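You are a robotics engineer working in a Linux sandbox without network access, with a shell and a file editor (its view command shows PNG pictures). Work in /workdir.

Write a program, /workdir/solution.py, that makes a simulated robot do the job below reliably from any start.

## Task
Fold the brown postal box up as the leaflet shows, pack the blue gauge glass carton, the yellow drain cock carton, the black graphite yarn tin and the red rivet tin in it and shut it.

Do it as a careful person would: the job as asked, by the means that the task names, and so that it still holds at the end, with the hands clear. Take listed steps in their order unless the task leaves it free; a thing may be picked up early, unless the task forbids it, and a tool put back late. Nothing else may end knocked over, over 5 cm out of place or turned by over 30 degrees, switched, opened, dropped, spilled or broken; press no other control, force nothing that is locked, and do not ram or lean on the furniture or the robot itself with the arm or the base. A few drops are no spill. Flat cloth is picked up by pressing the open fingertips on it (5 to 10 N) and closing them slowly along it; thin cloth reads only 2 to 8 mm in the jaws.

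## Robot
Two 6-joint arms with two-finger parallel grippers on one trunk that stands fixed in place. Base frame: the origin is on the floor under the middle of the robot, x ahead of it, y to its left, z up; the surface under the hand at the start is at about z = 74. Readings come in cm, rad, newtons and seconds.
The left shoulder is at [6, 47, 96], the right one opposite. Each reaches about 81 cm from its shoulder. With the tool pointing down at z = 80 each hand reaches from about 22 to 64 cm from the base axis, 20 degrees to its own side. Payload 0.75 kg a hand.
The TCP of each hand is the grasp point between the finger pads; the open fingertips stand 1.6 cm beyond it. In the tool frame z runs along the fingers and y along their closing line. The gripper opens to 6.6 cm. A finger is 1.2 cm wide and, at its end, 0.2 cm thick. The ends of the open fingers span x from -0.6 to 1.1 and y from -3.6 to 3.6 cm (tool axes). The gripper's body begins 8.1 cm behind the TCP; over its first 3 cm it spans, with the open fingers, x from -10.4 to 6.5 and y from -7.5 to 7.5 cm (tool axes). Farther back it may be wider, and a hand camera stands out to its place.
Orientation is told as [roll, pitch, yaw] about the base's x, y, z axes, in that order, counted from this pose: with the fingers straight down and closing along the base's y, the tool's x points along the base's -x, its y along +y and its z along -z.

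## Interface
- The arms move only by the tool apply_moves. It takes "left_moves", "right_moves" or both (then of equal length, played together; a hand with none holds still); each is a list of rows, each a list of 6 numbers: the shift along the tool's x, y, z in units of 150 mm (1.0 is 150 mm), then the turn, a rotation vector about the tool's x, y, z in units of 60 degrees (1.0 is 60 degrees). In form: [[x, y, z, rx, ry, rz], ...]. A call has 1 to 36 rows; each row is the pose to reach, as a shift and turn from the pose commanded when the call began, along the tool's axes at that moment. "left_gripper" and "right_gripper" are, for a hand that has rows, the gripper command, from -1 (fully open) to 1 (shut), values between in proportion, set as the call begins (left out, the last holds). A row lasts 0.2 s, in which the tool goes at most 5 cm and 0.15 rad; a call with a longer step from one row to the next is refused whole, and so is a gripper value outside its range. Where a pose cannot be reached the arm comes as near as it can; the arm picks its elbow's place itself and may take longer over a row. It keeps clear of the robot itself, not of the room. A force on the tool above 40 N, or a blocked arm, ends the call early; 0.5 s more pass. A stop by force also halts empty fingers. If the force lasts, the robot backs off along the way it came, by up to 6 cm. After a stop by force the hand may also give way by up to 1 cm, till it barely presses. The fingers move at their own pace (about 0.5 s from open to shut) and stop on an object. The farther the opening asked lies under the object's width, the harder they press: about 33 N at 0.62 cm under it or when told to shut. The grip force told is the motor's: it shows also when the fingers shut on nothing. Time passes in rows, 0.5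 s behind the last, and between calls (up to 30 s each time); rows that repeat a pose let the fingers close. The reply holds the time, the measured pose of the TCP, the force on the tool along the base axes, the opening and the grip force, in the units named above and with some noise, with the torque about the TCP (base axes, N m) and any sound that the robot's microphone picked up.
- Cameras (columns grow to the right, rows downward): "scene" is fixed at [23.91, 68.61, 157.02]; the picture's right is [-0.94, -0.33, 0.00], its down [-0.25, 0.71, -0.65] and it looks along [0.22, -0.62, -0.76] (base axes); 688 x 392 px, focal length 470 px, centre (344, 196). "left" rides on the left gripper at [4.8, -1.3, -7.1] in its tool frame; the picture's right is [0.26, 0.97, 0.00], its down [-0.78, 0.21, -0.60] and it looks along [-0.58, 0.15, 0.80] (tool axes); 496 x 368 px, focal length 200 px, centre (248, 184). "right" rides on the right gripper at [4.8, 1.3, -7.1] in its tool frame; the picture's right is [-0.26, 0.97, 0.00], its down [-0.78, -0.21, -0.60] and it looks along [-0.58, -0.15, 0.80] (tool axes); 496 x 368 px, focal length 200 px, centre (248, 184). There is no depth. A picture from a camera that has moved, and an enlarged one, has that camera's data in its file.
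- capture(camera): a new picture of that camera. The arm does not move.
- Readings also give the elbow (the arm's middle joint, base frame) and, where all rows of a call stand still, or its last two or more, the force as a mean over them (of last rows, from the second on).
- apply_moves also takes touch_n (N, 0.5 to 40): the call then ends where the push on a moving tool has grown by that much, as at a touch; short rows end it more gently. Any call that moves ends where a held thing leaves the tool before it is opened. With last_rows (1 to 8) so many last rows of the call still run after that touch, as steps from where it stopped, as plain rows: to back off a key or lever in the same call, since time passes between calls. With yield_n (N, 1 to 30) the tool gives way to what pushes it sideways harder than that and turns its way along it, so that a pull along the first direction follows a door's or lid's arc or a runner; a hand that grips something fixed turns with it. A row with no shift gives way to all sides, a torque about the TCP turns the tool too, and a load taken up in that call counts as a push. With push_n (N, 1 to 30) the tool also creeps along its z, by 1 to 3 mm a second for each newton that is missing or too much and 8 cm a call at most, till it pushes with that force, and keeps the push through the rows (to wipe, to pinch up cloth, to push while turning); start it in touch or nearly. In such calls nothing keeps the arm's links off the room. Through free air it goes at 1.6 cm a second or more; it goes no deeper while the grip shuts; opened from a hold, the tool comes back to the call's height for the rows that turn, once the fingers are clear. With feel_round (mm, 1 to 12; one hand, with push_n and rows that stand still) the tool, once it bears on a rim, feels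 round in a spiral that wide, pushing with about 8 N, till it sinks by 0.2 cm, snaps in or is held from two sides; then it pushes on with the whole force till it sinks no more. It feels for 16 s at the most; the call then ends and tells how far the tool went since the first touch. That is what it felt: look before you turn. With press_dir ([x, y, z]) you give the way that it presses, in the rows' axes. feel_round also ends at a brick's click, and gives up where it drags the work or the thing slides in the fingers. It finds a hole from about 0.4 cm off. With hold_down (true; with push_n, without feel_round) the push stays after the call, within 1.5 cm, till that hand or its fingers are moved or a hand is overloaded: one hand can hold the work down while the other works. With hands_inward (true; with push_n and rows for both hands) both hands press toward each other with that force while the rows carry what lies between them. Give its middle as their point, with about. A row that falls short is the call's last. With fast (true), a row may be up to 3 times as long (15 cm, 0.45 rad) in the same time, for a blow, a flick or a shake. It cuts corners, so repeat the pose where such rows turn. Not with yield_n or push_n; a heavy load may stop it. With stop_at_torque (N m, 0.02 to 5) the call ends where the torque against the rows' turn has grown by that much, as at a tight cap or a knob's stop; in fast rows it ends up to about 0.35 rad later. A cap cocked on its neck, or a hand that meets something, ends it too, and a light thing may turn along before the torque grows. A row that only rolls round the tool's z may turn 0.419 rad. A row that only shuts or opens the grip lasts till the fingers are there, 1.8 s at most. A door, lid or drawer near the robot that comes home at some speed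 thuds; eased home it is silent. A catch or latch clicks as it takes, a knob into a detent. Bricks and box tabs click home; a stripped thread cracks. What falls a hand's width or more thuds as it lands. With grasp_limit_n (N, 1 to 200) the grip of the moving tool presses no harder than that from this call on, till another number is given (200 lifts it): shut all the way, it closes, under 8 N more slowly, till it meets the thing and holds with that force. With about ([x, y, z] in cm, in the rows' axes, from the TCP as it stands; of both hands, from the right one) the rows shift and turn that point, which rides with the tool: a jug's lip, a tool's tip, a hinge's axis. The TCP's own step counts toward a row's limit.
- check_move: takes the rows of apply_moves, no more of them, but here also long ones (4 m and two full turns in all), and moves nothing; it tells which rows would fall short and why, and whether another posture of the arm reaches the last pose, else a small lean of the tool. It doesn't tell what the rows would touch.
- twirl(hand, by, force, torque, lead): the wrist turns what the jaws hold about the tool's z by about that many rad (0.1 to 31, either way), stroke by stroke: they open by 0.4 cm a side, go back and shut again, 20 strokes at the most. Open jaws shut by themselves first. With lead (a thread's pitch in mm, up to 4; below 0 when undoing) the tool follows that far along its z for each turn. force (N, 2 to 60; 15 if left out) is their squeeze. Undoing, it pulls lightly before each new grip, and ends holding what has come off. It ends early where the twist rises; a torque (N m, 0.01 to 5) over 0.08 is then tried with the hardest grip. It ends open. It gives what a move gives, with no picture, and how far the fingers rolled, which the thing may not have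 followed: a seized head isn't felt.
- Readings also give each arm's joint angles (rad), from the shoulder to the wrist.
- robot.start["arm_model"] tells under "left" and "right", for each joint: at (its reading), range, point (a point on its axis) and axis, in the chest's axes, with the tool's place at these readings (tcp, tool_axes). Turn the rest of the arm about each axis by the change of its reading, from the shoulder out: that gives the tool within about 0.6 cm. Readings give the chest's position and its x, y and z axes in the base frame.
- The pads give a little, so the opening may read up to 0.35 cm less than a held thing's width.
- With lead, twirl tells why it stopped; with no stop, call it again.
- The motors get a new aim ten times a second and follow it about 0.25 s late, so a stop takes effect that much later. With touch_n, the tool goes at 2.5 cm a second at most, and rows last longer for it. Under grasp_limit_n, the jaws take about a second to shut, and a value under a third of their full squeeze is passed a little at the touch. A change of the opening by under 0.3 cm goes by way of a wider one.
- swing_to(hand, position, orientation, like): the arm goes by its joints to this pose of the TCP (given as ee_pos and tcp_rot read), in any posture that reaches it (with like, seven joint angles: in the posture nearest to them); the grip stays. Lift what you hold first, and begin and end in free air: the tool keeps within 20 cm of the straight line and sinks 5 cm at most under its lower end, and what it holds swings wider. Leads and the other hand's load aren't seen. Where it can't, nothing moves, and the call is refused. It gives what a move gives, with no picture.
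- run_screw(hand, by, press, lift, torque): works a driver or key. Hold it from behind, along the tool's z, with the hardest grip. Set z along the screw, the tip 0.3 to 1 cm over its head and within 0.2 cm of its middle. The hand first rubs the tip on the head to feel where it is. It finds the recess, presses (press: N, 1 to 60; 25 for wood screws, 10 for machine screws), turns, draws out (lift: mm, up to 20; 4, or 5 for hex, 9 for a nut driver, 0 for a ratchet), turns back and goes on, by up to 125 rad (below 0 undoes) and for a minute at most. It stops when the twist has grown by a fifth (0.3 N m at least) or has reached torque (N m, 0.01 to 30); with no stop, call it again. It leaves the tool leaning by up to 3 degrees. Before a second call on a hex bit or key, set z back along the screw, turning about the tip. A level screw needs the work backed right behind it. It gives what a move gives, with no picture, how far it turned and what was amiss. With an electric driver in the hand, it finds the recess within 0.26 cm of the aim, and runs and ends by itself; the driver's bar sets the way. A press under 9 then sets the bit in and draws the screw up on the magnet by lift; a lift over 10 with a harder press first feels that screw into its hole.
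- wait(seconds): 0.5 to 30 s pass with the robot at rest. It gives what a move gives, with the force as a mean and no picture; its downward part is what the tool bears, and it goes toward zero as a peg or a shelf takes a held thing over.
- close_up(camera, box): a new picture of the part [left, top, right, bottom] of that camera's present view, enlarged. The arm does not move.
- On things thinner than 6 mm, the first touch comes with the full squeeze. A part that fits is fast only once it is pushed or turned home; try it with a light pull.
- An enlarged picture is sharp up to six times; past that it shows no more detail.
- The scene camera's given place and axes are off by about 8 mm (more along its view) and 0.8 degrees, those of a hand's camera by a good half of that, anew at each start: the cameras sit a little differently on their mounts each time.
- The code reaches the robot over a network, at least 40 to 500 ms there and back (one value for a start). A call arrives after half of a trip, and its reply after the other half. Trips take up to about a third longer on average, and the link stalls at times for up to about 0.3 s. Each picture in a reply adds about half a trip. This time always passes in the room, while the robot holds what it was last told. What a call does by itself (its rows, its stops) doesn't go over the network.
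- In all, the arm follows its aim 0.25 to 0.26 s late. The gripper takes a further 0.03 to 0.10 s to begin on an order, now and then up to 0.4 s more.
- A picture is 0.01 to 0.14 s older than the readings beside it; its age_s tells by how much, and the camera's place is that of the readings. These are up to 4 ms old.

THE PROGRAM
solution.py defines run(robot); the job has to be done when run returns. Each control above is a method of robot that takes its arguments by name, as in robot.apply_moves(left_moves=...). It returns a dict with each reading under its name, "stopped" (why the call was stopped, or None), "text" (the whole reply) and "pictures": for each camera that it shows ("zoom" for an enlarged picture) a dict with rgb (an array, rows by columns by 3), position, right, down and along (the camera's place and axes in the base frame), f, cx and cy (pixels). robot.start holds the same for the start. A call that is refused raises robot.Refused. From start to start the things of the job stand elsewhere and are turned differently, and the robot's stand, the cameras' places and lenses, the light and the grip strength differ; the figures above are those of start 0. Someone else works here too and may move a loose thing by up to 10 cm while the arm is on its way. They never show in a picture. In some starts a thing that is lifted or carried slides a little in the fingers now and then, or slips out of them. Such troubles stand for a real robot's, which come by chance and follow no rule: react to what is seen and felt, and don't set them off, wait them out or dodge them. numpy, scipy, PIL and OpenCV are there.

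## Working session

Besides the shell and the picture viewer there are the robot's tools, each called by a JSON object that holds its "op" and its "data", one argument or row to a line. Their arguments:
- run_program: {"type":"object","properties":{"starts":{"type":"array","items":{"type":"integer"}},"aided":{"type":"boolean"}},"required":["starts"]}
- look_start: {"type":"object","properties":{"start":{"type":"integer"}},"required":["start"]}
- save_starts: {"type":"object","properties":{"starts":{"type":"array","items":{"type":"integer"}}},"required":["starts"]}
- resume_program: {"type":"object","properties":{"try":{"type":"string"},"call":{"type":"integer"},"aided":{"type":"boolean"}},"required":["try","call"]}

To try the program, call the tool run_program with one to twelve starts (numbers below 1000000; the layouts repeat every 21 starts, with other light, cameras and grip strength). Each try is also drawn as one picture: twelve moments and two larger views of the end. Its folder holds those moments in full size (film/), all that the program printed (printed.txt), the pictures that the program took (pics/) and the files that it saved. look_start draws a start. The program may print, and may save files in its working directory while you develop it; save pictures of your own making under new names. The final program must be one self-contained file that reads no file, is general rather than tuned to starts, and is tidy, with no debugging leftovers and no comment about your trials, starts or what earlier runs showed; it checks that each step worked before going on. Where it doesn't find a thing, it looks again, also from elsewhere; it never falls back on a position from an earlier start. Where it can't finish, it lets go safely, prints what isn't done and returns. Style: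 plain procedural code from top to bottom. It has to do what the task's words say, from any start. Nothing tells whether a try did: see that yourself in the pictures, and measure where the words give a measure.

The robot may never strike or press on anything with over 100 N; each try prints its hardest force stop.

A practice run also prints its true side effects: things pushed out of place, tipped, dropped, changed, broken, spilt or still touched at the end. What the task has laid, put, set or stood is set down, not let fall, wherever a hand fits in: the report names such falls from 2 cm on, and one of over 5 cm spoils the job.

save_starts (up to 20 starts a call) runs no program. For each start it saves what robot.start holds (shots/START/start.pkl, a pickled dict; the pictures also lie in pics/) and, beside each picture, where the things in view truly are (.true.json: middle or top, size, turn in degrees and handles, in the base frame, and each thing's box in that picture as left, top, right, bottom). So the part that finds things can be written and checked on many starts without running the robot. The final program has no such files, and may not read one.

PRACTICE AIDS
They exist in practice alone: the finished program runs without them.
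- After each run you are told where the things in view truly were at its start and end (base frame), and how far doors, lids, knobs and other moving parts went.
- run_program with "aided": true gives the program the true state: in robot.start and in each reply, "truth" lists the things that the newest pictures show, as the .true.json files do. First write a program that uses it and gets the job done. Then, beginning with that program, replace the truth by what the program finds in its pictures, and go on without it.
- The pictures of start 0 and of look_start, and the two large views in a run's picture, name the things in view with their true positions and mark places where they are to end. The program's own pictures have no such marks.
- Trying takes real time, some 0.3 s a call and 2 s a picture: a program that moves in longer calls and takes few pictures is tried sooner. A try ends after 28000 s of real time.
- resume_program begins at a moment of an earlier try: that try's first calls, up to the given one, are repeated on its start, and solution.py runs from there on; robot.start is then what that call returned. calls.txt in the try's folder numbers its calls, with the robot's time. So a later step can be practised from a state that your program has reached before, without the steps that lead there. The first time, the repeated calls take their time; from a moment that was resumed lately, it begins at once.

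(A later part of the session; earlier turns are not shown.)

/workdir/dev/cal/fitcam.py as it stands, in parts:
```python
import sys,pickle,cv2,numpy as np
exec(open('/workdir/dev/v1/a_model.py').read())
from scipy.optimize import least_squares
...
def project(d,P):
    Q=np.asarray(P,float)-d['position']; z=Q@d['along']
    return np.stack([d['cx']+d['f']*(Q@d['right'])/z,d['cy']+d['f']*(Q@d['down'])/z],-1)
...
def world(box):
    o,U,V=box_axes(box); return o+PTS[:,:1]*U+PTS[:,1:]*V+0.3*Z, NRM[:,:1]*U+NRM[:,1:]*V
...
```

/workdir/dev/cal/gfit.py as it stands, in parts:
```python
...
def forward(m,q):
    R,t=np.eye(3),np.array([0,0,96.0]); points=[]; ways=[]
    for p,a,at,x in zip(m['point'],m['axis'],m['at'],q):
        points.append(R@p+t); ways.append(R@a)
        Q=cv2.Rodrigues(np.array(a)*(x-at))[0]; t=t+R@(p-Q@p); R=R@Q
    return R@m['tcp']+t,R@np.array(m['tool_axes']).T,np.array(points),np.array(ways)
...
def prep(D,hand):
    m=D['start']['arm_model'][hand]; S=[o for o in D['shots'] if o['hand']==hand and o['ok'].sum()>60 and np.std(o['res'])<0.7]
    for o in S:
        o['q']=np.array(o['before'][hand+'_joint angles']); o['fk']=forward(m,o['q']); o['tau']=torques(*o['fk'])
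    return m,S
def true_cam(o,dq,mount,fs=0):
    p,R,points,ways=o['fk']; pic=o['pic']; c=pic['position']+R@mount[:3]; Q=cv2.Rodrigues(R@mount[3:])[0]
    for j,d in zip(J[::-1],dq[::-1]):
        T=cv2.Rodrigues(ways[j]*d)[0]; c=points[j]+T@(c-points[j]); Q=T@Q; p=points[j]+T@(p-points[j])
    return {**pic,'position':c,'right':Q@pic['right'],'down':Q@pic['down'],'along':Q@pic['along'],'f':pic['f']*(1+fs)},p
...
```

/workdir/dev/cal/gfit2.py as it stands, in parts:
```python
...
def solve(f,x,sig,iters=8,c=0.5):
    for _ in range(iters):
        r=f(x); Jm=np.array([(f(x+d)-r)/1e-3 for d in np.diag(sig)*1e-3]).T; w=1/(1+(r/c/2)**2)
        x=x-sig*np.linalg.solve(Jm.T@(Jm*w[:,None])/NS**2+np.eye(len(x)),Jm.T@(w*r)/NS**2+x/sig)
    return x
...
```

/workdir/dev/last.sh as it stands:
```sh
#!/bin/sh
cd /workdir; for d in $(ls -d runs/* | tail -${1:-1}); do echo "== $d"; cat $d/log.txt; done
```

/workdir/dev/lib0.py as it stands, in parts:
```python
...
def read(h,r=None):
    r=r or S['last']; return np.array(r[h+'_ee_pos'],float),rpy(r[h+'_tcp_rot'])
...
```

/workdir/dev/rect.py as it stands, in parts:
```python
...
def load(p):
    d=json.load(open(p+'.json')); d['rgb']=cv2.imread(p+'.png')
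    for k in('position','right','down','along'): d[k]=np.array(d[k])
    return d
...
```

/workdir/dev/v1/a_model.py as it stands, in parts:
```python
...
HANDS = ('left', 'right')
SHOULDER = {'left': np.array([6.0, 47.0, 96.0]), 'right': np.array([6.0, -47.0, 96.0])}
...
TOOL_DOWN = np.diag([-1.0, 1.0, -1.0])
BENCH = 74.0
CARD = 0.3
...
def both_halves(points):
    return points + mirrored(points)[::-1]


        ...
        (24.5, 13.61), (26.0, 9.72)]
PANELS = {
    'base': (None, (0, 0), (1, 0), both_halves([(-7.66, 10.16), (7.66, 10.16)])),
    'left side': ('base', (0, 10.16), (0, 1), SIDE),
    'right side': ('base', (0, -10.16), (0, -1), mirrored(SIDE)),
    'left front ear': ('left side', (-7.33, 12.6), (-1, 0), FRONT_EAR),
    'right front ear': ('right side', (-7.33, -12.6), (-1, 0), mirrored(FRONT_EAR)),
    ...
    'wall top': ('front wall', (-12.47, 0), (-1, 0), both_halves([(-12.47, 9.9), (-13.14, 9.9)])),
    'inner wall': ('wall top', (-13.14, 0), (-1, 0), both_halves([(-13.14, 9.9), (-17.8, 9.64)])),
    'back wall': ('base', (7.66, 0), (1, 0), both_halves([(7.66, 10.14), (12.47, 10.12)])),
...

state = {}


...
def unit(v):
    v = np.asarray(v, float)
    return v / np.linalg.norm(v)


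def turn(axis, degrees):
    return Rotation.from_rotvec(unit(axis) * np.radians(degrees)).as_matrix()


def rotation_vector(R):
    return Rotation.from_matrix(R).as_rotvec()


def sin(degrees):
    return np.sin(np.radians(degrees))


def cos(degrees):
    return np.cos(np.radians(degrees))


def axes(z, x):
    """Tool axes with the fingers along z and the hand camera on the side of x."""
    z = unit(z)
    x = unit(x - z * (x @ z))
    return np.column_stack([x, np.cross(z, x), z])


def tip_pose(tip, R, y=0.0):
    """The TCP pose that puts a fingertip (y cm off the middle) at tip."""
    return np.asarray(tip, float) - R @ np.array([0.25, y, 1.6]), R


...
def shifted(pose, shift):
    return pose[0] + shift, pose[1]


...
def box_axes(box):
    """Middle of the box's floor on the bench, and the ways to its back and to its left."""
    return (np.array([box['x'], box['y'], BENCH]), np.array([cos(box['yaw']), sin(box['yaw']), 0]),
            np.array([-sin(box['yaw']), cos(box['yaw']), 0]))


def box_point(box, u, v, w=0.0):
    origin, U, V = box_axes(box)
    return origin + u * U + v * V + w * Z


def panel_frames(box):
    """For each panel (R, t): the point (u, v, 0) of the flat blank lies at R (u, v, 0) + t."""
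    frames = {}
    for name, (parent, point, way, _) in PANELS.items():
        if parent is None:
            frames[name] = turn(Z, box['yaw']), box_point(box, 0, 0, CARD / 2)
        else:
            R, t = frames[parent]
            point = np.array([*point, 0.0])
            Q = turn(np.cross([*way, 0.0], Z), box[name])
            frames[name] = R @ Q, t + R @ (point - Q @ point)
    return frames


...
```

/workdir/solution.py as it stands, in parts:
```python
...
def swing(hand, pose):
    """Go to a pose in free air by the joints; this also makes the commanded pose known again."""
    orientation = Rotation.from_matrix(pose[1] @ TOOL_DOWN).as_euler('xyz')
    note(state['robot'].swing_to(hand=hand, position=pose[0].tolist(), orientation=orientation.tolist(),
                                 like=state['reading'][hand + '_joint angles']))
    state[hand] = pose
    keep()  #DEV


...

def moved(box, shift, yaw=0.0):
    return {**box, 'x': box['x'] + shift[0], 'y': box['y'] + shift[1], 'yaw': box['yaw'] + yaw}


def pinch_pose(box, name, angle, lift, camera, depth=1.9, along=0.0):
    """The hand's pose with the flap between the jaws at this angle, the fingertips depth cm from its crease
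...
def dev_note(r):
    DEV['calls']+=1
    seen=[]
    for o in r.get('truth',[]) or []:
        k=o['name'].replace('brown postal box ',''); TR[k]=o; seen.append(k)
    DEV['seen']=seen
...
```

```bash
cd /workdir/dev/cal; cat > sub.py <<'EOF'
from gfit2 import *
def inverse(m,pose,q):
    lo,hi=np.array(m['range']).T; q=np.array(q,float)
    for _ in range(80):
        p,R,points,ways=forward(m,q)
        e=np.r_[(pose[0]-p)/20,rotation_vector(pose[1]@R.T)]
        if np.linalg.norm(e)<1e-3: return q
        Jm=np.hstack([np.cross(ways,p-points)/20,ways]).T
        d=Jm.T@np.linalg.solve(Jm@Jm.T+1e-3*np.eye(6),e); q=np.clip(q+d*min(1,0.4/np.abs(d).max()),lo,hi)
def cal(D,S,zs):
    sig=np.r_[[.45]*3,[.008]*3,[.01,.015,.015,.04,.04,.04],3,2,2,zs]
    def f(x):
        P,_=world({'x':D['box']['x']+x[13],'y':D['box']['y']+x[14],'yaw':D['box']['yaw']+x[12]}); P=P+x[15]*Z; out=[]
        for o in S:
            d,_=true_cam(o,x[6:12],x[:6]); k=o['ok']; out.append(np.sum((project(d,P[k])-o['e'][k])*o['n'][k],1)[::3])
        return np.concatenate(out)
    return solve(f,np.zeros(16),sig,5)
def tips(D,m,x,Q):
    out=[]
    for q in Q:
        dq=np.zeros(7); dq[J]=x[6:12]; p,R,_,_=forward(m,q+dq)
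        out.append(turn(Z,-x[12])@(p-[D['box']['x']+x[13],D['box']['y']+x[14],x[15]]))
    return np.array(out)
rng=np.random.default_rng(0)
for s in (10,1):
    D=pickle.load(open(f'cal{s}.pkl','rb')); m,S=prep(D,'left'); box=D['box']; _,U,V=box_axes(box)
    Q=[inverse(m,tip_pose(box_point(box,u,v,2),axes(z,-U)),[.5,.4,0,2,0,1,0]) for u,v,z in [(0,15,-.87*V-.5*Z),(0,10,-Z),(0,10,.7*V-.7*Z),(0,-10,-.7*V-.7*Z),(-8,0,-Z),(12,0,.5*U-.87*Z)]]
    Q=[q for q in Q if q is not None]
    for zs in (0.5,0.01):
      x0=cal(D,S,zs); T0=tips(D,m,x0,Q); print(s,zs,len(Q),x0[:3],np.degrees(x0[3:12]),x0[12:]); print((T0-tips(D,m,x0*0,Q)).round(1).tolist())
      for n in (3,5,8):
        E=np.array([np.linalg.norm(tips(D,m,cal(D,[S[i] for i in rng.choice(len(S),n,replace=False)],zs),Q)-T0,axis=1).max() for _ in range(10)]); print('  ',n,np.sort(E))
EOF
time python3 sub.py
```

```text
10 0.5 6 [ 0.25  0.17 -0.57] [-0.51 -0.78 -0.15 -0.02  0.07  0.58  0.13  1.24  1.19] [ 0.03 -0.91 -0.03 -0.52]
[[0.7, -0.3, 0.9], [0.0, 0.3, 0.3], [0.3, 0.4, 0.7], [0.4, -0.1, 0.4], [0.2, 0.6, 0.3], [0.3, 0.6, 0.2]]
   3 [0.26 0.27 0.32 0.32 0.32 0.32 0.36 0.37 0.43 0.53]
   5 [0.11 0.13 0.15 0.17 0.22 0.25 0.26 0.27 0.31 0.37]
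   8 [0.04 0.05 0.1  0.11 0.14 0.15 0.16 0.17 0.17 0.2 ]
10 0.01 6 [ 0.26  0.25 -0.58] [-0.4  -0.82 -0.15 -0.02 -0.86  1.03  0.16  1.24  1.3 ] [ 0.13 -0.89 -0.05 -0.04]
[[0.7, -0.3, 0.8], [-0.0, 0.3, 0.2], [0.3, 0.4, 0.7], [0.3, -0.1, 0.5], [0.1, 0.6, 0.3], [0.3, 0.6, 0.3]]
   3 [0.25 0.25 0.38 0.45 0.49 0.51 0.57 0.68 0.7  1.03]
   5 [0.19 0.19 0.24 0.24 0.36 0.45 0.48 0.57 0.61 0.69]
   8 [0.12 0.12 0.16 0.18 0.21 0.26 0.28 0.31 0.37 0.38]
1 0.5 6 [-0.03  0.1   0.02] [-0.22  0.14 -0.2   0.06 -0.1   0.11 -2.89  2.75  3.48] [ 1.32 -0.47  0.57  0.04]
[[0.2, -1.2, 0.9], [0.0, 0.5, 0.0], [0.9, 0.5, 0.9], [-0.5, -1.4, 0.4], [0.1, 0.7, 0.0], [0.8, 0.2, 0.4]]
   3 [0.2  0.22 0.22 0.3  0.36 0.4  0.43 0.56 0.56 0.76]
   5 [0.11 0.13 0.16 0.17 0.18 0.23 0.24 0.25 0.28 0.37]
   8 [0.04 0.08 0.1  0.12 0.12 0.13 0.16 0.17 0.19 0.22]
1 0.01 6 [-0.03  0.1   0.03] [-0.22  0.14 -0.2   0.06 -0.02  0.06 -2.89  2.75  3.47] [ 1.31 -0.46  0.57  0.  ]
[[0.2, -1.2, 0.9], [0.0, 0.4, 0.0], [0.9, 0.5, 0.9], [-0.5, -1.4, 0.4], [0.1, 0.7, 0.0], [0.8, 0.2, 0.4]]
   3 [0.13 0.16 0.16 0.21 0.35 0.37 0.37 0.4  0.42 0.7 ]
   5 [0.09 0.12 0.14 0.15 0.15 0.16 0.18 0.2  0.21 0.28]
   8 [0.09 0.09 0.1  0.1  0.12 0.15 0.16 0.17 0.18 0.23]
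real	0m8.291s
user	0m8.265s
sys	0m0.086s
```

```bash
mkdir -p /workdir/dev/v2; cd /workdir/dev/v2; cp ../v1/a_model.py .; python3 - <<'EOF'
s=open('a_model.py').read()
s=s.replace("""    'inner wall': ('wall top', (-13.14, 0), (-1, 0), both_halves([(-13.14, 9.9), (-17.8, 9.64)])),""",
"""    'inner wall': ('wall top', (-13.14, 0), (-1, 0), both_halves(INNER_WALL)),""")
s=s.replace("PANELS = {","INNER_WALL = [(-13.14, 9.9), (-17.8, 9.64), (-17.8, 7.35), (-18.3, 7.1), (-18.3, 4.25), (-17.8, 4.0)]\nPANELS = {")
s=s.replace("""    return Rotation.from_rotvec(unit(axis) * np.radians(degrees)).as_matrix()
""","""    return rotation(unit(axis) * np.radians(degrees))
""").replace("def turn(axis","def rotation(vector):\n    return cv2.Rodrigues(np.asarray(vector, float))[0]\n\n\ndef turn(axis")
open('a_model.py','w').write(s)
EOF
cat > b_arms.py <<'EOF'


# ---------------------------------------------------------------- the arms
# Poses are (position, axes) as they truly are. The readings are off by the errors in state['errors'],
# which calibrate() measures: for each camera its shift and turn, and for a hand also its arm's shift
# and the offsets of its joints.

def chain(hand, angles):
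    """The TCP's pose at these joint angles, and each joint's place and axis."""
    model = state['arms'][hand]
    R, t, points, ways = np.eye(3), state['chest'], [], []
    for point, axis, at, angle in zip(model['point'], model['axis'], model['at'], angles):
        points.append(R @ point + t)
        ways.append(R @ axis)
        Q = rotation(axis * (angle - at))
        R, t = R @ Q, t + R @ (point - Q @ point)
    return R @ model['tcp'] + t, R @ model['tool_axes'].T, np.array(points), np.array(ways)


def arm_error(hand, angles, errors):
    """(Q, t): what is read at p lies truly at Q p + t."""
    p0, R0 = chain(hand, angles)[:2]
    p1, R1 = chain(hand, angles + errors[9:])[:2]
    Q = R1 @ R0.T
    return Q, p1 + errors[6:9] - Q @ p0


def joints_for(hand, pose, angles=None):
    """The joint readings that come nearest to a pose, starting from angles, and whether they reach it."""
    errors, (low, high) = state['errors'][hand], state['arms'][hand]['range'].T
    if angles is None:
        way = pose[0] - SHOULDER[hand]
        waist = np.arctan2(way[1], way[0]) * state['arms'][hand]['axis'][0, 2]
        angles = np.array([waist, 0.4, 0, 1.7, 0, 1.2, waist])
    for _ in range(50):
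        p, R, points, ways = chain(hand, angles + errors[9:])
        miss = np.r_[(pose[0] - p - errors[6:9]) / 20, rotation_vector(pose[1] @ R.T)]
        if np.linalg.norm(miss) < 2e-3:
            return angles, True
        J = np.hstack([np.cross(ways, p - points) / 20, ways]).T
        change = J.T @ np.linalg.solve(J @ J.T + 1e-3 * np.eye(6), miss)
        angles = np.clip(angles + change * min(1, 0.3 / np.abs(change).max()), low * 0.98, high * 0.98)
    return angles, False


def as_read(hand, pose, angles):
    Q, t = arm_error(hand, angles, state['errors'][hand])
    return Q.T @ (pose[0] - t), Q.T @ pose[1]


def joints(hand):
    return np.array(state['reading'][hand + '_joint angles'])


def measured(hand):
    reading = state['reading']
    Q, t = arm_error(hand, joints(hand), state['errors'][hand])
    R = Rotation.from_euler('xyz', reading[hand + '_tcp_rot']).as_matrix() @ TOOL_DOWN
    return Q @ reading[hand + '_ee_pos'] + t, Q @ R


def fingertip(hand, y=0.0):
    p, R = measured(hand)
    return p + R @ [0.25, y, 1.6]


def opening(hand):
    return state['reading'][hand + '_gripper_width']


def note(reply):
    state['reading'] = reply
    dev_note(reply)  #DEV
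    return reply['stopped']


def move(hand, poses, step=3.5, width=None, hold=0, angle=0.125, **options):
    """Take a hand through the poses in straight lines. Returns why it was stopped, or None."""
    path = [state[hand]]
    for p1, R1 in [poses] if isinstance(poses, tuple) else poses:
        p0, R0 = path[-1]
        w = rotation_vector(R0.T @ R1)
        n = max(1, int(np.ceil(max(np.linalg.norm(p1 - p0) / step, np.linalg.norm(w) / angle) - 1e-6)))
        path += [(p0 + (p1 - p0) * i / n, R0 @ rotation(w * i / n)) for i in range(1, n + 1)]
    path += path[-1:] * hold
    commands, angles = [], joints(hand)
    for pose in path:
        angles, reached = joints_for(hand, pose, angles)
        commands.append(as_read(hand, pose, angles))
        dev_row(hand, pose, angles, reached)  #DEV
    if width is not None:
        options[hand + '_gripper'] = float(np.clip(1 - width / 3.3, -1, 1))
    for first in range(0, len(path) - 1, 36):
        (p0, R0), part = commands[first], commands[first + 1:first + 37]
        options[hand + '_moves'] = [np.r_[R0.T @ (p - p0) / 15, rotation_vector(R0.T @ R) * 3 / np.pi].tolist()
                                    for p, R in part]
        stopped = note(state['robot'].apply_moves(**options))
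        state[hand] = measured(hand) if stopped else path[first + len(part)]
        dev_moved(hand, path[first + len(part)], options)  #DEV
        if stopped:
            return stopped
    return None


def swing(hand, pose, like=None):
    """Go by the joints to a pose in free air."""
    angles = joints_for(hand, pose, like)[0]
    p, R = as_read(hand, pose, angles)
    orientation = Rotation.from_matrix(R @ TOOL_DOWN).as_euler('xyz')
    note(state['robot'].swing_to(hand=hand, position=p.tolist(), orientation=orientation.tolist(), like=angles.tolist()))
    state[hand] = pose
    dev_moved(hand, pose, {})  #DEV


def grip(hand, width, rows=4):
    move(hand, state[hand], width=width, hold=rows - 1)


def push(hand, way, force, rows, path=None, **options):
    """Creep along way till the hand pushes with that force, and keep that up along the path."""
    way = as_read(hand, state[hand], joints(hand))[1].T @ way
    return move(hand, path or state[hand], hold=rows, push_n=force, press_dir=way.tolist(), **options)


def settle(hand, pose, tolerance=0.15):
    """The soft joints come to rest off their command: aim off by as much."""
    for _ in range(2):
        error = pose[0] - measured(hand)[0]
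        if np.linalg.norm(error) > tolerance:
            move(hand, shifted(state[hand], np.clip(error, -1.2, 1.2)), hold=1)


def lean_for(hand, tip, way, least=0.0, reach=56.5):
    """The least lean of the fingers toward way, in degrees, with which the wrist is within reach."""
    for lean in np.arange(least, 66, 2.0):
        wrist = tip - 21.6 * (sin(lean) * way - cos(lean) * Z)
        if np.linalg.norm(wrist - SHOULDER[hand]) < reach:
            break
    return lean
EOF
cat > c_vision.py <<'EOF'


# ---------------------------------------------------------------- seeing

def view_of(camera, picture):
    """A picture with its maps of what looks like card and what like the bench."""
    red, green, blue = cv2.split(np.asarray(picture['rgb'], np.float32))
    warm = (red - green) / (red + green + 30)
    yellow = (green - blue) / (green + blue + 30)
    view = {'camera': camera, 'f': picture['f'], 'centre': np.array([picture['cx'], picture['cy']]),
            'read': (np.array(picture['position']), np.column_stack([picture[k] for k in ('right', 'down', 'along')])),
            'angles': joints(camera) if camera in HANDS else None, 'rgb': picture['rgb'], 'red': red,
            'card': ramp(warm, 0.02, 0.07) * ramp(warm, 0.27, 0.22) * ramp(red, 35, 55) * ramp(yellow, 0, 0.03),
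            'bench': ramp(warm, -0.02, -0.07)}
    return placed(view, state['errors'][camera])


def ramp(values, zero, one):
    return np.clip((values - zero) / (one - zero), 0, 1)


def placed(view, errors):
    """The view with its camera where these errors put it."""
    eye, C = view['read']
    eye, C = eye + C @ errors[:3], C @ rotation(errors[3:6])
    if len(errors) > 6:
        Q, t = arm_error(view['camera'], view['angles'], errors)
        eye, C = Q @ eye + t, Q @ C
    return {**view, 'eye': eye, 'axes': C}


def look(camera):
    reply = state['robot'].capture(camera=camera)
    dev_look(camera, reply)  #DEV
    return view_of(camera, reply['pictures'][camera])


def project(view, points):
    seen = (points - view['eye']) @ view['axes']
    return view['centre'] + view['f'] * seen[..., :2] / np.maximum(seen[..., 2:], 1.0)


def sample(image, pixels):
    pixels = np.clip(pixels - 0.5, -5, 3000).astype(np.float32)
    values = cv2.remap(image, pixels[..., 0], pixels[..., 1], cv2.INTER_LINEAR)
    return values.reshape(pixels.shape[:-1])


def edge_samples():
    """Points along the panels' outlines: the panel's number, the point and the way out of the panel;
    and a map of the flat blank that holds the panels' numbers."""
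    samples, chart = [], np.full((700, 1100), -1, np.int16)
    for number, (_, _, _, corners) in enumerate(PANELS.values()):
        corners = np.array(corners, np.float32)
        cv2.fillPoly(chart, [np.round(corners * 20 + (400, 350)).astype(np.int32)], number)
        sense = np.sign(cv2.contourArea(corners, True))
        for a, b in zip(corners, np.roll(corners, -1, axis=0)):
            length = np.linalg.norm(b - a)
            way = (b - a) / length
            samples += [[number, *(a + way * d), 0, sense * way[1], -sense * way[0], 0]
                        for d in np.arange(0.4, length - 0.35, 0.8)]
    samples = np.array(samples)
    return samples[:, 0].astype(int), samples[:, 1:4], samples[:, 4:], chart


EDGE_PANEL, EDGE_POINT, EDGE_WAY, CHART = edge_samples()


def first_hit(frames, eye, points):
    """How far along the ray from the eye to each point (1 is the point) the box is met first."""
    nearest = np.full(len(points), np.inf)
    for number, (R, t) in enumerate(frames.values()):
        start, ways = (eye - t) @ R, (points - eye) @ R
        share = -start[2] / (ways[:, 2] + 1e-9)
        cell = np.clip((start[:2] + share[:, None] * ways[:, :2]) * 20 + (400.5, 350.5), 0, (1099, 699)).astype(int)
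        hit = (CHART[cell[:, 1], cell[:, 0]] == number) & (share > 0)
        nearest[hit] = np.minimum(nearest[hit], share[hit])
    return nearest


def edges_of(box, eye):
    """The edge samples on the panels' faces toward the eye, their ways out, and the faces' normals."""
    frames = panel_frames(box)
    R, t = (np.array(part)[EDGE_PANEL] for part in zip(*frames.values()))
    points = np.einsum('nij,nj->ni', R, EDGE_POINT) + t
    normals = R[:, :, 2] * np.sign(np.sum((eye - points) * R[:, :, 2], axis=1))[:, None]
    return points + normals * CARD / 2, np.einsum('nij,nj->ni', R, EDGE_WAY), normals, frames


def silhouette(box, view):
    """The edge samples that have card on one side and none on the other: their numbers, pixels,
    ways out in the picture, and the width of the dark cut edge there."""
    points, ways, normals, frames = edges_of(box, view['eye'])
    along = np.cross(normals, ways)
    sight = points - view['eye']
    out = np.cross(along, sight)
    out *= (np.sign(np.sum(out * ways, axis=1)) / np.linalg.norm(out, axis=1))[:, None]
    keep = sight @ view['axes'][:, 2] > 4
    keep &= np.sum(out * ways, axis=1) > 0.25
    for distance in (0.35, 0.8):
        keep &= np.isinf(first_hit(frames, view['eye'], points + distance * out))
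    pixels = project(view, points)
    tangent = project(view, points + 0.1 * along) - pixels
    across = tangent[:, ::-1] * (1, -1) / (np.linalg.norm(tangent, axis=1, keepdims=True) + 1e-9)
    across *= np.sign(np.sum(across * (project(view, points + 0.1 * out) - pixels), axis=1))[:, None]
    cut = np.maximum(0, np.sum(across * (project(view, points - CARD * normals) - pixels), axis=1))
    return np.flatnonzero(keep), pixels[keep], across[keep], cut[keep]


def match_edges(box, view, reach):
    """Search across the box's outline for the step from card to bench: sample numbers, pixels, ways across."""
    numbers, pixels, across, cut = silhouette(box, view)
    if len(numbers) == 0:
        return numbers, pixels, across
    offsets, way = np.arange(-reach, reach + 0.1, 0.5), across[:, None]
    lines = pixels[:, None] + offsets[:, None] * way
    drop = sample(view['red'], lines - way) - sample(view['red'], lines + way)
    score = sample(view['card'], lines - 2 * way) * sample(view['bench'], lines + (2.5 + cut[:, None, None]) * way)
    score *= np.maximum(drop, 0) * (1 - 0.3 * (offsets / reach) ** 2)
    near = np.abs(offsets - offsets[score.argmax(axis=1), None]) <= 1.5
    weights = np.maximum(drop, 1e-3) ** 4 * near
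    found = score.max(axis=1) > 6
    pixels = pixels + (weights @ offsets / weights.sum(axis=1))[:, None] * across
    return numbers[found], pixels[found], across[found]


def edge_misses(box, view, matches):
    numbers, pixels, across = matches
    return np.sum((project(view, edges_of(box, view['eye'])[0][numbers]) - pixels) * across, axis=1)


def fit(misses, start, spread, scale=1.0, prior=None, rounds=4):
    """Robust least squares: misses (pixels) to zero, the unknowns near prior by about their spread."""
    x, prior = np.array(start, float), start if prior is None else prior
    for _ in range(rounds):
        r = misses(x)
        J = np.column_stack([(misses(x + change) - r) * 1e3 for change in np.diag(spread) * 1e-3])
        weights = 1 / (1 + (r / scale) ** 2) / scale ** 2 / 2
        x -= spread * np.linalg.solve(J.T @ (J * weights[:, None]) + np.eye(len(x)),
                                      J.T @ (weights * r) + (x - prior) / spread)
    return x


def with_values(box, names, values):
    return {**box, **dict(zip(names, map(float, values)))}


def search_place(box, views, distance, degrees):
    """The place within this distance and turn at which the box's outline fits the views best."""
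    shifts = np.arange(-distance, distance + 0.01, 0.75)
    shifts = np.stack(np.meshgrid(shifts, shifts, [0.0]), axis=-1).reshape(-1, 1, 3)
    best = (-1, box)
    for yaw in box['yaw'] + np.arange(-degrees, degrees + 0.01, 2.5):
        turned, score = {**box, 'yaw': yaw}, np.zeros(len(shifts))
        for view in views:
            numbers = silhouette(turned, view)[0][::2]
            if len(numbers):
                points, ways = (part[numbers] for part in edges_of(turned, view['eye'])[:2])
                score += np.sum(sample(view['card'], project(view, points - 0.7 * ways + shifts))
                                * sample(view['bench'], project(view, points + 0.9 * ways + shifts)), axis=1)
        if score.max() > best[0]:
            best = score.max(), moved(turned, shifts[score.argmax(), 0])
    return best[1]


def refine(box, views, flaps=(), reaches=(1.5, 0.7, 0.4)):
    """Fit the box's place, and the angles of these flaps, to the edges in the views.
    Returns the box and the number of edge points that agree."""
    names = ['x', 'y', 'yaw', *flaps]
    first, spread = np.array([box[name] for name in names]), np.array([2.0, 2.0, 5.0] + [12.0] * len(flaps))
    for reach in reaches:
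        pixels = [max(3, reach * view['f'] / np.linalg.norm(box_point(box, 0, 0) - view['eye'])) for view in views]
        matches = [match_edges(box, view, size) for view, size in zip(views, pixels)]

        def misses(values):
            guess = with_values(box, names, values)
            return np.concatenate([edge_misses(guess, view, match) for view, match in zip(views, matches)])

        values = fit(misses, [box[name] for name in names], spread, 2.5 * reach, first, rounds=3)
        box = with_values(box, names, values)
    return box, int(np.sum(np.abs(misses(values)) < 1.5))


def align_view(box, view):
    """Match a picture of an uncalibrated camera to the flat blank."""
    shifts = np.arange(-30, 31, 2.0)
    shifts = np.stack(np.meshgrid(shifts, shifts), axis=-1).reshape(-1, 1, 2)
    best = (-1, np.zeros(6))
    for roll in np.radians([-7, -3.5, 0, 3.5, 7]):
        _, pixels, across, _ = silhouette(box, placed(view, np.array([0, 0, 0, 0, 0, roll])))
        score = np.sum(sample(view['card'], pixels - 3 * across + shifts)
                       * sample(view['bench'], pixels + 4 * across + shifts), axis=1)
        if score.max() > best[0]:
            right, down = shifts[score.argmax(), 0] / view['f'] / 1.2
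            best = score.max(), np.array([0, 0, 0, down, -right, roll])
    errors = best[1]
    for reach in (14, 8, 4, 3):
        matches = match_edges(box, placed(view, errors), reach)
        errors = fit(lambda x: edge_misses(box, placed(view, x), matches), errors,
                     np.array([1.5, 1.5, 1.5, 0.06, 0.06, 0.06]), reach / 4, np.zeros(6))
    return matches


def fit_errors(box, views):
    """Find the errors of cameras and arms, and the flat blank's place, from these views of it.
    Returns the box and, for each view, how many edge points agree."""
    cameras = sorted({view['camera'] for view in views})
    ends = np.cumsum([3] + [len(ERROR_SPREAD[camera]) for camera in cameras])
    spread = np.concatenate([[3, 3, 4]] + [ERROR_SPREAD[camera] for camera in cameras])
    spread[:3] *= DEV.get('anchor', 1)  #DEV

    def unpack(x):
        errors = dict(zip(cameras, np.split(x, ends)[1:]))
        return with_values(box, ('x', 'y', 'yaw'), x), errors, [placed(view, errors[view['camera']]) for view in views]

    def misses(x):
        guess, _, seen = unpack(x)
        return [edge_misses(guess, view, match) for view, match in zip(seen, matches)]

    matches = [align_view(box, view) for view in views]
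    x = first = np.r_[box['x'], box['y'], box['yaw'], np.zeros(ends[-1] - 3)]
    for scale in (12, 3, 1):
        x = fit(lambda x: np.concatenate(misses(x)), x, spread, scale, first, rounds=2)
        if scale < 12:
            guess, errors, seen = unpack(x)
            matches = [match_edges(guess, view, 4) for view in seen]
    state['errors'].update(errors)
    return guess, [int(np.sum(np.abs(part) < 1.2)) for part in misses(x)]
EOF
python3 - <<'EOF'
s=open('a_model.py').read()
s=s.replace("state = {}\n","""# How far off the readings may be: a camera's shift (cm) and turn (rad), an arm's shift and joint offsets.
HAND_SPREAD = np.array([0.4, 0.4, 0.6] + [0.008] * 3 + [0.6] * 3 + [0.008, 0.012, 0.001, 0.012, 0.05, 0.05, 0.05])
ERROR_SPREAD = {'left': HAND_SPREAD, 'right': HAND_SPREAD, 'scene': np.array([0.8, 0.8, 1.3] + [0.014] * 3)}

state = {}
""")
s=s.replace("def panel_frames","""def moved(box, shift, yaw=0.0):
    return {**box, 'x': box['x'] + shift[0], 'y': box['y'] + shift[1], 'yaw': box['yaw'] + yaw}


def panel_frames""")
s=s.replace("Q = turn(np.cross([*way, 0.0], Z), box[name])","Q = rotation(np.radians(box[name]) * np.array([way[1], -way[0], 0]))")
open('a_model.py','w').write(s)
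EOF
cat > y_dev.py <<'EOF'


import pickle, os, time
np.set_printoptions(precision=2,suppress=True,linewidth=200)
LOG=open('log.txt','w'); STATES={}; TR={}; DEV={'calls':0,'pics':0}
def log(*a):
    print(*a,file=LOG); LOG.flush()
def short(k): return ''.join(w[0] for w in k.split()) if k!='lid' else k
def dev_note(r):
    DEV['calls']+=1
    seen=[]
    for o in r.get('truth',[]) or []:
        k=o['name'].replace('brown postal box ',''); TR[k]=o; seen.append(k)
    DEV['seen']=seen
def dev_row(hand,pose,angles,reached):
    if not reached: DEV['unreached']=pose[0]
def dev_moved(hand,goal,options):
    r=state['reading']
    if 'unreached' in DEV: log('  !! IK',hand,DEV.pop('unreached'),joints(hand))
    if r['stopped'] and 'touch_n' not in options: log('  !! STOP',hand,f"#{DEV['calls']-1}",r['stopped'][:100])
    p,R=measured(hand); e=np.linalg.norm(p-goal[0]); a=np.degrees(np.linalg.norm(rotation_vector(R.T@goal[1])))
    if not r['stopped'] and 'push_n' not in options and (e>2.2 or a>5): log(f'  !! short {hand} {p-goal[0]} {a:.0f}deg goal {goal[0]} #{DEV["calls"]-1}')
    if any(w in r['text'].lower() for w in('sound','click','thud')): log('  sound t=',r['clock'],[l for l in r['text'].split('\n') if any(w in l.lower() for w in('sound','click','thud'))])
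    keep()
def keep():
    STATES[state['reading']['clock']]=pickle.dumps(({k:v for k,v in state.items() if k not in('robot','reading')},TR,DEV))
def save_states(): pickle.dump(STATES,open('states.pkl','wb'))
def dev_resume(robot,folder):
    st=pickle.load(open(folder+'/states.pkl','rb')); k=min(st,key=lambda c:abs(c-robot.start['clock']))
    a,b,c=pickle.loads(st[k]); state.update(a); TR.update(b); DEV.update(c); STATES.update({c:v for c,v in st.items() if c<=k}); log('resumed',k,robot.start['clock'])
def angles(box=None):
    if box: return f"{box['x']:.1f} {box['y']:.1f} {box['yaw']:.1f} "+' '.join(f"{short(k)}={box[k]:.0f}" for k in PANELS if abs(box.get(k,0))>1.4)
    return ' '.join(f"{short(k)}={TR[k]['now']:.0f}" for k in PANELS if k in DEV['seen'] and 'now' in TR[k] and abs(TR[k]['now'])>1.4)
def status(tag='',hands=()):
    r=state['reading']; b=TR.get('brown postal box',{})
    s=f"[{tag}] #{DEV['calls']-1} t={r['clock']}"
    if b: s+=f" box={b.get('centre')} {b.get('yaw',-90)+90:.0f}{' tilt=%d'%b['tilt'] if b['tilt'] else ''} {angles()}"
    for h in hands:
        p,R=measured(h); pc,Rc=state[h]
        s+=f" | {h[0]} off={(p-pc).round(1)} F={np.array(r.get(h+'_mean force',r[h+'_contact_force'])).round(0)} w={r[h+'_gripper_width']}"
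    log(s)
def dev_look(camera,reply,name=None):
    dev_note(reply); DEV['pics']+=1
    pic=reply['pictures'].get(camera) or reply['pictures']['zoom']
    pickle.dump({'pic':pic,'cam':camera,'state':{k:v for k,v in state.items() if k not in('robot','reading')},'reading':{k:v for k,v in state['reading'].items() if k not in('pictures','truth')},'truth':TR,'seen':DEV['seen']},open(f"{name or 'v%02d'%DEV['pics']}.pkl",'wb'))
    if name: cv2.imwrite(name+'.png',pic['rgb'][...,::-1])
def snap(cam,box=None,name=None):
    rb=state['robot']
    dev_look(cam,rb.close_up(camera=cam,box=[int(b) for b in box]) if box is not None else rb.capture(camera=cam),name)
def scene_zoom(P,half,name=None):
    d=DEV['scenecam']
    u,v=project(d,P); k=half*d['f']/((np.asarray(P)-d['eye'])@d['axes'][:,2])
    return snap('scene',[max(0,u-k*1.75),max(0,v-k),min(688,u+k*1.75),min(392,v+k)],name)
def true_box():
    b=TR['brown postal box']; box={'x':b['centre'][0],'y':b['centre'][1],'yaw':b['yaw']+90}
    for k in PANELS:
        if k!='base': box[k]=TR[k]['now'] if k in TR else 0.0
    if 'front wall' in DEV['seen'] and not b['tilt']:
        a=TR['front wall']['axis']; y=np.degrees(np.arctan2(-a[0],a[1]))
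        if abs(y-box['yaw'])<1.2: box['yaw']=(y+box['yaw'])/2
    return box
def shot(name,half=16,u=3,v=0):
    scene_zoom(box_point(true_box(),u,v,4),half,name)
def true_look(lid=False):
    if lid:
        R,t=panel_frames(true_box())['lid']; scene_zoom(R@[22,0,0]+t,9)
    return true_box()
def run(robot):
    if robot.start['clock']>0:
        state['robot']=robot; state['reading']=robot.start; dev_resume(robot,RESUME); dev_note(robot.start); DEV['calls']-=1
    else:
        begin(robot); DEV['scenecam']={k:v for k,v in view_of('scene',robot.start['pictures']['scene']).items() if k in('eye','axes','f','centre')}
    try: body()
    finally: save_states()
EOF
cat > d_steps.py <<'EOF'


# ---------------------------------------------------------------- steps

class Failed(Exception):
    """A step that could not be done."""


def begin(robot):
    start = robot.start
    state.update(robot=robot, chest=np.array(start['chest position'], float),
                 arms={hand: {key: np.array(value, float) for key, value in start['arm_model'][hand].items()}
                       for hand in HANDS},
                 errors={camera: np.zeros(len(spread)) for camera, spread in ERROR_SPREAD.items()})
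    note(start)
    state.update({hand: measured(hand) for hand in HANDS})


def park(hand):
    side = 1 if hand == 'left' else -1
    swing(hand, (np.array([30.0, 56.0, 102.0]) if hand == 'left' else np.array([32.0, -30.0, 98.0]), TOOL_DOWN))


def level(azimuth):
    return np.array([cos(azimuth), sin(azimuth), 0.0])


def leaning(way, lean):
    return sin(lean) * way - cos(lean) * Z


def camera_on(target, R, distance):
    """The pose of a hand with these axes whose camera sees the target just beyond the fingertips."""
    return target - distance * R @ unit([-0.35, 0, 1]) - R @ [4.8, 0, -7.1], R


def view_from(hand, target, azimuth, lean, camera, distance):
    """Look at the target with the fingers leaning toward azimuth, or as near to that as the arm reaches."""
    toward = unit((target - SHOULDER[hand]) * [1, 1, 0])
    for share in np.arange(0, 1.01, 0.1):
        fingers = (1 - share) * leaning(level(azimuth), lean) + share * leaning(toward, 50)
        pose = camera_on(target, axes(fingers, level(camera)), distance)
        if joints_for(hand, shifted(pose, 2 * toward))[1] and pose[0][2] > BENCH + 12:
            swing(hand, pose)
            note(state['robot'].wait(seconds=0.5))
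            return [look(hand)]
    return []


def find_blank():
    flat = {'x': 40.0, 'y': 22.0, 'yaw': 0.0, **{name: 0.0 for name in list(PANELS)[1:]}}
    park('left')
    park('right')
    views = [look('scene')]
    return refine(search_place(flat, views, 18, 60), views)


def calibrate(box):
    """Look at the flat blank from many sides, to learn how far the readings of arms and cameras are off."""
    middle = box_point(box, 4, 0)
    views = [look('scene')]
    for azimuth, lean, camera, distance in ((-90, 48, 180, 32), (0, 35, 180, 32), (0, 35, 90, 32), (-90, 15, 90, 32),
                                            (90, 30, 180, 30), (180, 15, 180, 34), (-90, 30, -110, 32), (0, 0, 180, 38)):
        views += view_from('left', middle, azimuth, lean, camera, distance)
    park('left')
    for azimuth, lean, camera, distance in ((90, 50, -90, 36), (90, 45, 180, 34), (60, 20, 180, 36), (90, 25, -20, 36),
                                            (120, 25, -90, 36), (20, 40, -130, 34)):
        views += view_from('right', box_point(box, 2, -6), azimuth, lean, camera, distance)
    park('right')
    views.append(look('scene'))
    return fit_errors(box, views)
EOF
cat > e.py <<'EOF'
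RESUME=''
def body():
    t=time.time(); box,n=find_blank(); log(angles(box),n,time.process_time()); status('found')
    DEV['anchor']=0.01; b=true_box(); box=with_values(box,('x','y','yaw'),(b['x'],b['y'],b['yaw']))
    box,ns=calibrate(box); log(angles(box),ns,time.process_time()); status('cal')
    for k,e in state['errors'].items(): log(k,e[:3],np.degrees(e[3:6]),e[6:9],np.degrees(e[9:]))
    for h in HANDS: swing(h,measured(h))
    status('end')
EOF
cat > /workdir/dev/mk2.sh <<'EOF'
#!/bin/sh
cd /workdir/dev/v2; cat a_model.py b_arms.py c_vision.py d_steps.py y_dev.py ${1:-e.py} > /workdir/solution.py; python3 -m py_compile /workdir/solution.py
EOF
sh /workdir/dev/mk2.sh
cat > /workdir/dev/v2/off.py <<'EOF'
# offline access to the program
import os,sys,pickle,json,glob,time
os.chdir('/tmp')
for _f in ('a_model','b_arms','c_vision','d_steps','y_dev'): exec(compile(open(f'/workdir/dev/v2/{_f}.py').read(),_f,'exec'))
class FakeRobot:
    def __init__(s,start): s.start=start
def load_start(n):
    d=pickle.load(open(f'/workdir/shots/{n}/start.pkl','rb')); begin(FakeRobot(d))
    for f in glob.glob(f'/workdir/shots/{n}/pics/*.true.json'):
        for o in json.load(open(f))['things']: TR[o['name'].replace('brown postal box ','')]=o
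    return d
def load_view(path):
    d=pickle.load(open(path,'rb')); state.update(d['state']); state['reading']=d['reading']; TR.clear(); TR.update(d['truth']); DEV['seen']=d['seen']
    return view_of(d['cam'],d['pic'])
FLAT={'x': 40.0, 'y': 22.0, 'yaw': 0.0, **{name: 0.0 for name in list(PANELS)[1:]}}
EOF
cat > /tmp/t.py <<'EOF'
exec(open('/workdir/dev/v2/off.py').read())
for n in range(20):
    TR.clear(); d=load_start(n); v=[view_of('scene',d['pictures']['scene'])]; t=time.time()
    b,k=refine(search_place(FLAT,v,18,60),v); tb=true_box()
    print(n,np.array([b[q]-tb[q] for q in('x','y','yaw')]).round(1),k,round(time.time()-t,1),end=' | ')
EOF
python3 /tmp/t.py
```

```text
0 [-1.2 -2.1 -0.7] 144 1.2 | 1 [1.4 0.5 1.4] 146 1.2 | 2 [0.5 0.7 0.5] 170 1.1 | 3 [ 0.4 -0.   0.4] 164 1.3 | 4 [-0.8  1.3  1.2] 129 1.2 | 5 [ 0.4 -0.3 -0.9] 162 1.1 | 6 [-4.   0.1  0.2] 162 1.3 | 7 [ 1.8  1.  -0. ] 170 1.2 | 8 [-0.1  0.8 -0.5] 174 1.1 | 9 [-0.   0.1  1.1] 163 1.3 | 10 [-0.2 -1.4  0.7] 79 1.2 | 11 [-2.7  1.6 -0.2] 136 1.2 | 12 [ 0.5  0.4 -0.6] 161 1.2 | 13 [-1.9 -1.  -0.6] 88 1.3 | 14 [-0.1 -0.8 -0.1] 82 1.2 | 15 [-1.   1.7 -0.1] 106 1.2 | 16 [0.5 1.1 0.6] 106 1.3 | 17 [ 0.8  2.  -0.6] 112 1.2 | 18 [-1.   0.1 -0.1] 154 1.2 | 19 [ 1.3 -1.4 -0.5] 79 1.2 | 
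```

```bash
cd /workdir; sed -i 's/shifts = np.arange(-30, 31, 2.0)/shifts = np.arange(-50, 51, 2.5)/' dev/v2/c_vision.py; sh dev/mk2.sh
```

```text
(no output)
```

{"op": "run_program", "data": {
  "starts": [10,6],
  "aided": true
}}

```text
start 10: the program ran to its end; ended at 69 s after 51 calls; force stops 0; side effects: none; picture: runs/028_start10/film.png
truly, at the start (base frame, cm): brown postal box middle [42.6, 28.2, 74.1], turned -63.0 degrees; blue gauge glass carton middle [43.2, -1.3, 76.0], turned -82.0 degrees; brown postal box inside top [42.8, 28.2, 74.3], turned -63.0 degrees; yellow drain cock carton middle [31.6, -2.5, 76.0], turned -82.0 degrees; black graphite yarn tin middle [44.5, -10.4, 75.9], turned -82.0 degrees; red rivet tin middle [32.9, -11.6, 75.9], turned -82.0 degrees; order board middle [37.6, -5.9, 74.5], turned -82.0 degrees; brown postal box front wall middle [33.6, 23.6, 74.1], turned to -0.0 degrees (shut 90.0, open 0.0); brown postal box wall top middle [31.2, 22.3, 74.1], turned to -0.0 degrees (shut 90.0, open 0.0); brown postal box inner wall middle [28.8, 21.1, 74.1], turned to -0.0 degrees (shut 90.0, open 0.0); brown postal box right front ear middle [39.2, 12.3, 74.1], turned to -0.0 degrees (shut 90.0, open 0.0); brown postal box right side middle [48.3, 17.0, 74.1], turned to 0.0 degrees (shut 90.0, open 0.0); brown postal box left front ear middle [27.8, 34.7, 74.1], turned to -0.0 degrees (shut 90.0, open 0.0); brown postal box left side middle [36.9, 39.4, 74.1], turned to 0.0 degrees (shut 90.0, open 0.0); brown postal box back wall middle [51.6, 32.7, 74.1], turned to -0.0 degrees (shut 90.0, open 0.0); brown postal box right back ear middle [57.2, 21.5, 74.1], turned to 0.0 degrees (shut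 90.0, open 0.0)
truly, at the end (base frame, cm): brown postal box middle [42.6, 28.2, 74.1], turned -63.0 degrees; blue gauge glass carton middle [43.2, -1.3, 76.0], turned -82.0 degrees; brown postal box inside top [42.8, 28.2, 74.3], turned -63.0 degrees; yellow drain cock carton middle [31.6, -2.5, 76.0], turned -82.0 degrees; black graphite yarn tin middle [44.5, -10.4, 75.9], turned -82.0 degrees; red rivet tin middle [32.9, -11.6, 75.9], turned -82.0 degrees; brown postal box left side middle [36.9, 39.4, 74.1], turned to 0.0 degrees (shut 90.0, open 0.0); order board middle [37.6, -5.9, 74.5], turned -82.0 degrees; brown postal box left back ear middle [45.9, 43.9, 74.1], turned to 0.0 degrees (shut 90.0, open 0.0); brown postal box left front ear middle [27.8, 34.7, 74.1], turned to -0.0 degrees (shut 90.0, open 0.0); brown postal box left lid wing middle [55.1, 47.5, 74.1], turned to 0.0 degrees (shut 90.0, open 0.0); red club t-shirt middle [54.9, -53.9, 74.2], its own corners (two of the hem, then the upper outer ends) [[31.4, -75.1, 74.2], [26.9, -38.9, 74.3], [64.2, -25.1, 74.3], [70.8, -79.6, 74.3]], the middle of its top edge [77.1, -51.1, 74.2], 100% lying open; brown postal box back wall middle [51.6, 32.7, 74.1], turned to -0.0 degrees (shut 90.0, open 0.0); brown postal box front wall middle [33.6, 23.6, 74.1], turned to -0.0 degrees (shut 90.0, open 0.0); brown postal box wall top middle [31.2, 22.3, 74.1], turned to -0.0 degrees (shut 90.0, open 0.0); brown postal box inner wall middle [28.8, 21.1, 74.1], turned to -0.0 degrees (shut 90.0, open 0.0)
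truly, parts that move: brown postal box front wall turns from 90 (shut) to 0 (open) degrees: -0 at the start, -0 to -0 on the way, -0 at the end; brown postal box wall top turns from 90 (shut) to 0 (open) degrees: -0 at the start, -0 to -0 on the way, -0 at the end; brown postal box inner wall turns from 90 (shut) to 0 (open) degrees: -0 at the start, -0 to -0 on the way, -0 at the end; brown postal box right front ear turns from 90 (shut) to 0 (open) degrees: -0 at the start, -0 to -0 on the way, -0 at the end; brown postal box right side turns from 90 (shut) to 0 (open) degrees: 0 at the start, 0 to 0 on the way, 0 at the end; brown postal box left front ear turns from 90 (shut) to 0 (open) degrees: -0 at the start, -0 to -0 on the way, -0 at the end; brown postal box left side turns from 90 (shut) to 0 (open) degrees: 0 at the start, 0 to 0 on the way, 0 at the end; brown postal box back wall turns from 90 (shut) to 0 (open) degrees: -0 at the start, -0 to -0 on the way, -0 at the end

start 6: the program ran to its end; ended at 70 s after 51 calls; force stops 0; side effects: none; picture: runs/028_start6/film.png
truly, at the start (base frame, cm): brown postal box middle [42.1, 17.0, 74.1], turned -56.0 degrees; blue gauge glass carton middle [43.9, -10.7, 76.0], turned -88.0 degrees; brown postal box inside top [42.2, 17.1, 74.3], turned -56.0 degrees; yellow drain cock carton middle [32.2, -10.8, 76.0], turned -88.0 degrees; black graphite yarn tin middle [44.3, -19.9, 75.9], turned -88.0 degrees; red rivet tin middle [32.6, -20.0, 75.9], turned -88.0 degrees; order board middle [37.9, -14.8, 74.5], turned -88.0 degrees; brown postal box front wall middle [33.7, 11.3, 74.1], turned to -0.0 degrees (shut 90.0, open 0.0); brown postal box wall top middle [31.5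, 9.7, 74.1], turned to -0.0 degrees (shut 90.0, open 0.0); brown postal box inner wall middle [29.3, 8.2, 74.1], turned to -0.0 degrees (shut 90.0, open 0.0); brown postal box right front ear middle [40.7, 0.8, 74.1], turned to -0.0 degrees (shut 90.0, open 0.0); brown postal box left front ear middle [26.5, 21.5, 74.1], turned to -0.0 degrees (shut 90.0, open 0.0); brown postal box right side middle [49.2, 6.6, 74.1], turned to 0.0 degrees (shut 90.0, open 0.0); brown postal box left side middle [35.0, 27.3, 74.1], turned to 0.0 degrees (shut 90.0, open 0.0); brown postal box back wall middle [50.4, 22.7, 74.1], turned to -0.0 degrees (shut 90.0, open 0.0); brown postal box right back ear middle [57.4, 12.3, 74.1], turned to 0.0 degrees (shut 90.0, open 0.0)
truly, at the end (base frame, cm): brown postal box middle [42.1, 17.0, 74.1], turned -56.0 degrees; blue gauge glass carton middle [43.9, -10.7, 76.0], turned -88.0 degrees; brown postal box inside top [42.2, 17.1, 74.3], turned -56.0 degrees; yellow drain cock carton middle [32.2, -10.8, 76.0], turned -88.0 degrees; black graphite yarn tin middle [44.3, -19.9, 75.9], turned -88.0 degrees; red rivet tin middle [32.6, -20.0, 75.9], turned -88.0 degrees; order board middle [37.9, -14.8, 74.5], turned -88.0 degrees; brown postal box left back ear middle [43.2, 33.0, 74.1], turned to 0.0 degrees (shut 90.0, open 0.0); brown postal box left lid wing middle [52.0, 37.7, 74.1], turned to 0.0 degrees (shut 90.0, open 0.0); brown postal box right front ear middle [40.7, 0.8, 74.1], turned to -0.0 degrees (shut 90.0, open 0.0); brown postal box left side middle [35.0, 27.3, 74.1], turned to 0.0 degrees (shut 90.0, open 0.0); brown postal box left front ear middle [26.5, 21.5, 74.1], turned to -0.0 degrees (shut 90.0, open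 0.0); brown postal box inner wall middle [29.3, 8.2, 74.1], turned to -0.0 degrees (shut 90.0, open 0.0)
truly, parts that move: brown postal box front wall turns from 90 (shut) to 0 (open) degrees: -0 at the start, -0 to -0 on the way, -0 at the end; brown postal box wall top turns from 90 (shut) to 0 (open) degrees: -0 at the start, -0 to -0 on the way, -0 at the end; brown postal box inner wall turns from 90 (shut) to 0 (open) degrees: -0 at the start, -0 to -0 on the way, -0 at the end; brown postal box right front ear turns from 90 (shut) to 0 (open) degrees: -0 at the start, -0 to -0 on the way, -0 at the end; brown postal box left front ear turns from 90 (shut) to 0 (open) degrees: -0 at the start, -0 to -0 on the way, -0 at the end; brown postal box right side turns from 90 (shut) to 0 (open) degrees: 0 at the start, 0 to 0 on the way, 0 at the end; brown postal box left side turns from 90 (shut) to 0 (open) degrees: 0 at the start, 0 to 0 on the way, 0 at the end; brown postal box back wall turns from 90 (shut) to 0 (open) degrees: -0 at the start, -0 to -0 on the way, -0 at the end
```

```bash
cd /workdir; sh /workdir/dev/last.sh 2
```

```text
== runs/028_start10
42.4 26.9 27.6  79 1.541771406
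[found] #3 t=4.3 box=[42.6, 28.2, 74.1] 27 
  !! short right [-0.28 -0.61 -3.03] 3deg goal [40.67  6.08 91.67] #33
42.6 28.2 26.9  [141, 120, 108, 132, 111, 110, 104, 107, 116, 109, 106, 114, 140, 136, 134, 141] 5.18632022
[cal] #49 t=63.7 box=[42.6, 28.2, 74.1] 27 
left [ 0.31  0.27 -0.59] [-0.87  0.22  0.02] [ 0.91 -0.01  0.32] [-0.08 -0.12  0.    0.6   0.13  1.39  0.96]
right [ 0.07  0.38 -0.39] [-0.09  0.2   0.17] [-0.87 -0.29  0.12] [-0.64  0.31  0.   -0.63  2.61 -1.74  0.66]
scene [-0.65  0.34  1.64] [-0.65 -0.26  0.67] [] []
[end] #51 t=69.1 box=[42.6, 28.2, 74.1] 27 
== runs/028_start6
38.1 17.0 34.5  128 1.486549985
[found] #3 t=3.8 box=[42.1, 17.0, 74.1] 34 
  !! short right [-0.47 -0.48 -2.4 ] 3deg goal [40.68 -4.53 91.67] #33
42.1 17.0 34.0  [130, 113, 112, 121, 109, 103, 104, 107, 115, 99, 110, 110, 147, 126, 127, 131] 5.106801504
[cal] #49 t=64.4 box=[42.1, 17.0, 74.1] 34 
left [ 0.57 -0.1   0.31] [ 0.07 -0.08 -0.06] [0.48 0.39 0.13] [ 0.13  0.07  0.   -0.02  1.3   0.7  -2.  ]
right [-0.2   0.02 -0.01] [ 0.13 -0.11 -0.06] [-0.12  0.32  0.07] [-0.13  0.09  0.    0.   -0.29  0.32 -0.27]
scene [-0.7  -0.05 -1.23] [ 0.36 -0.95  0.38] [] []
[end] #51 t=69.9 box=[42.1, 17.0, 74.1] 34 
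```

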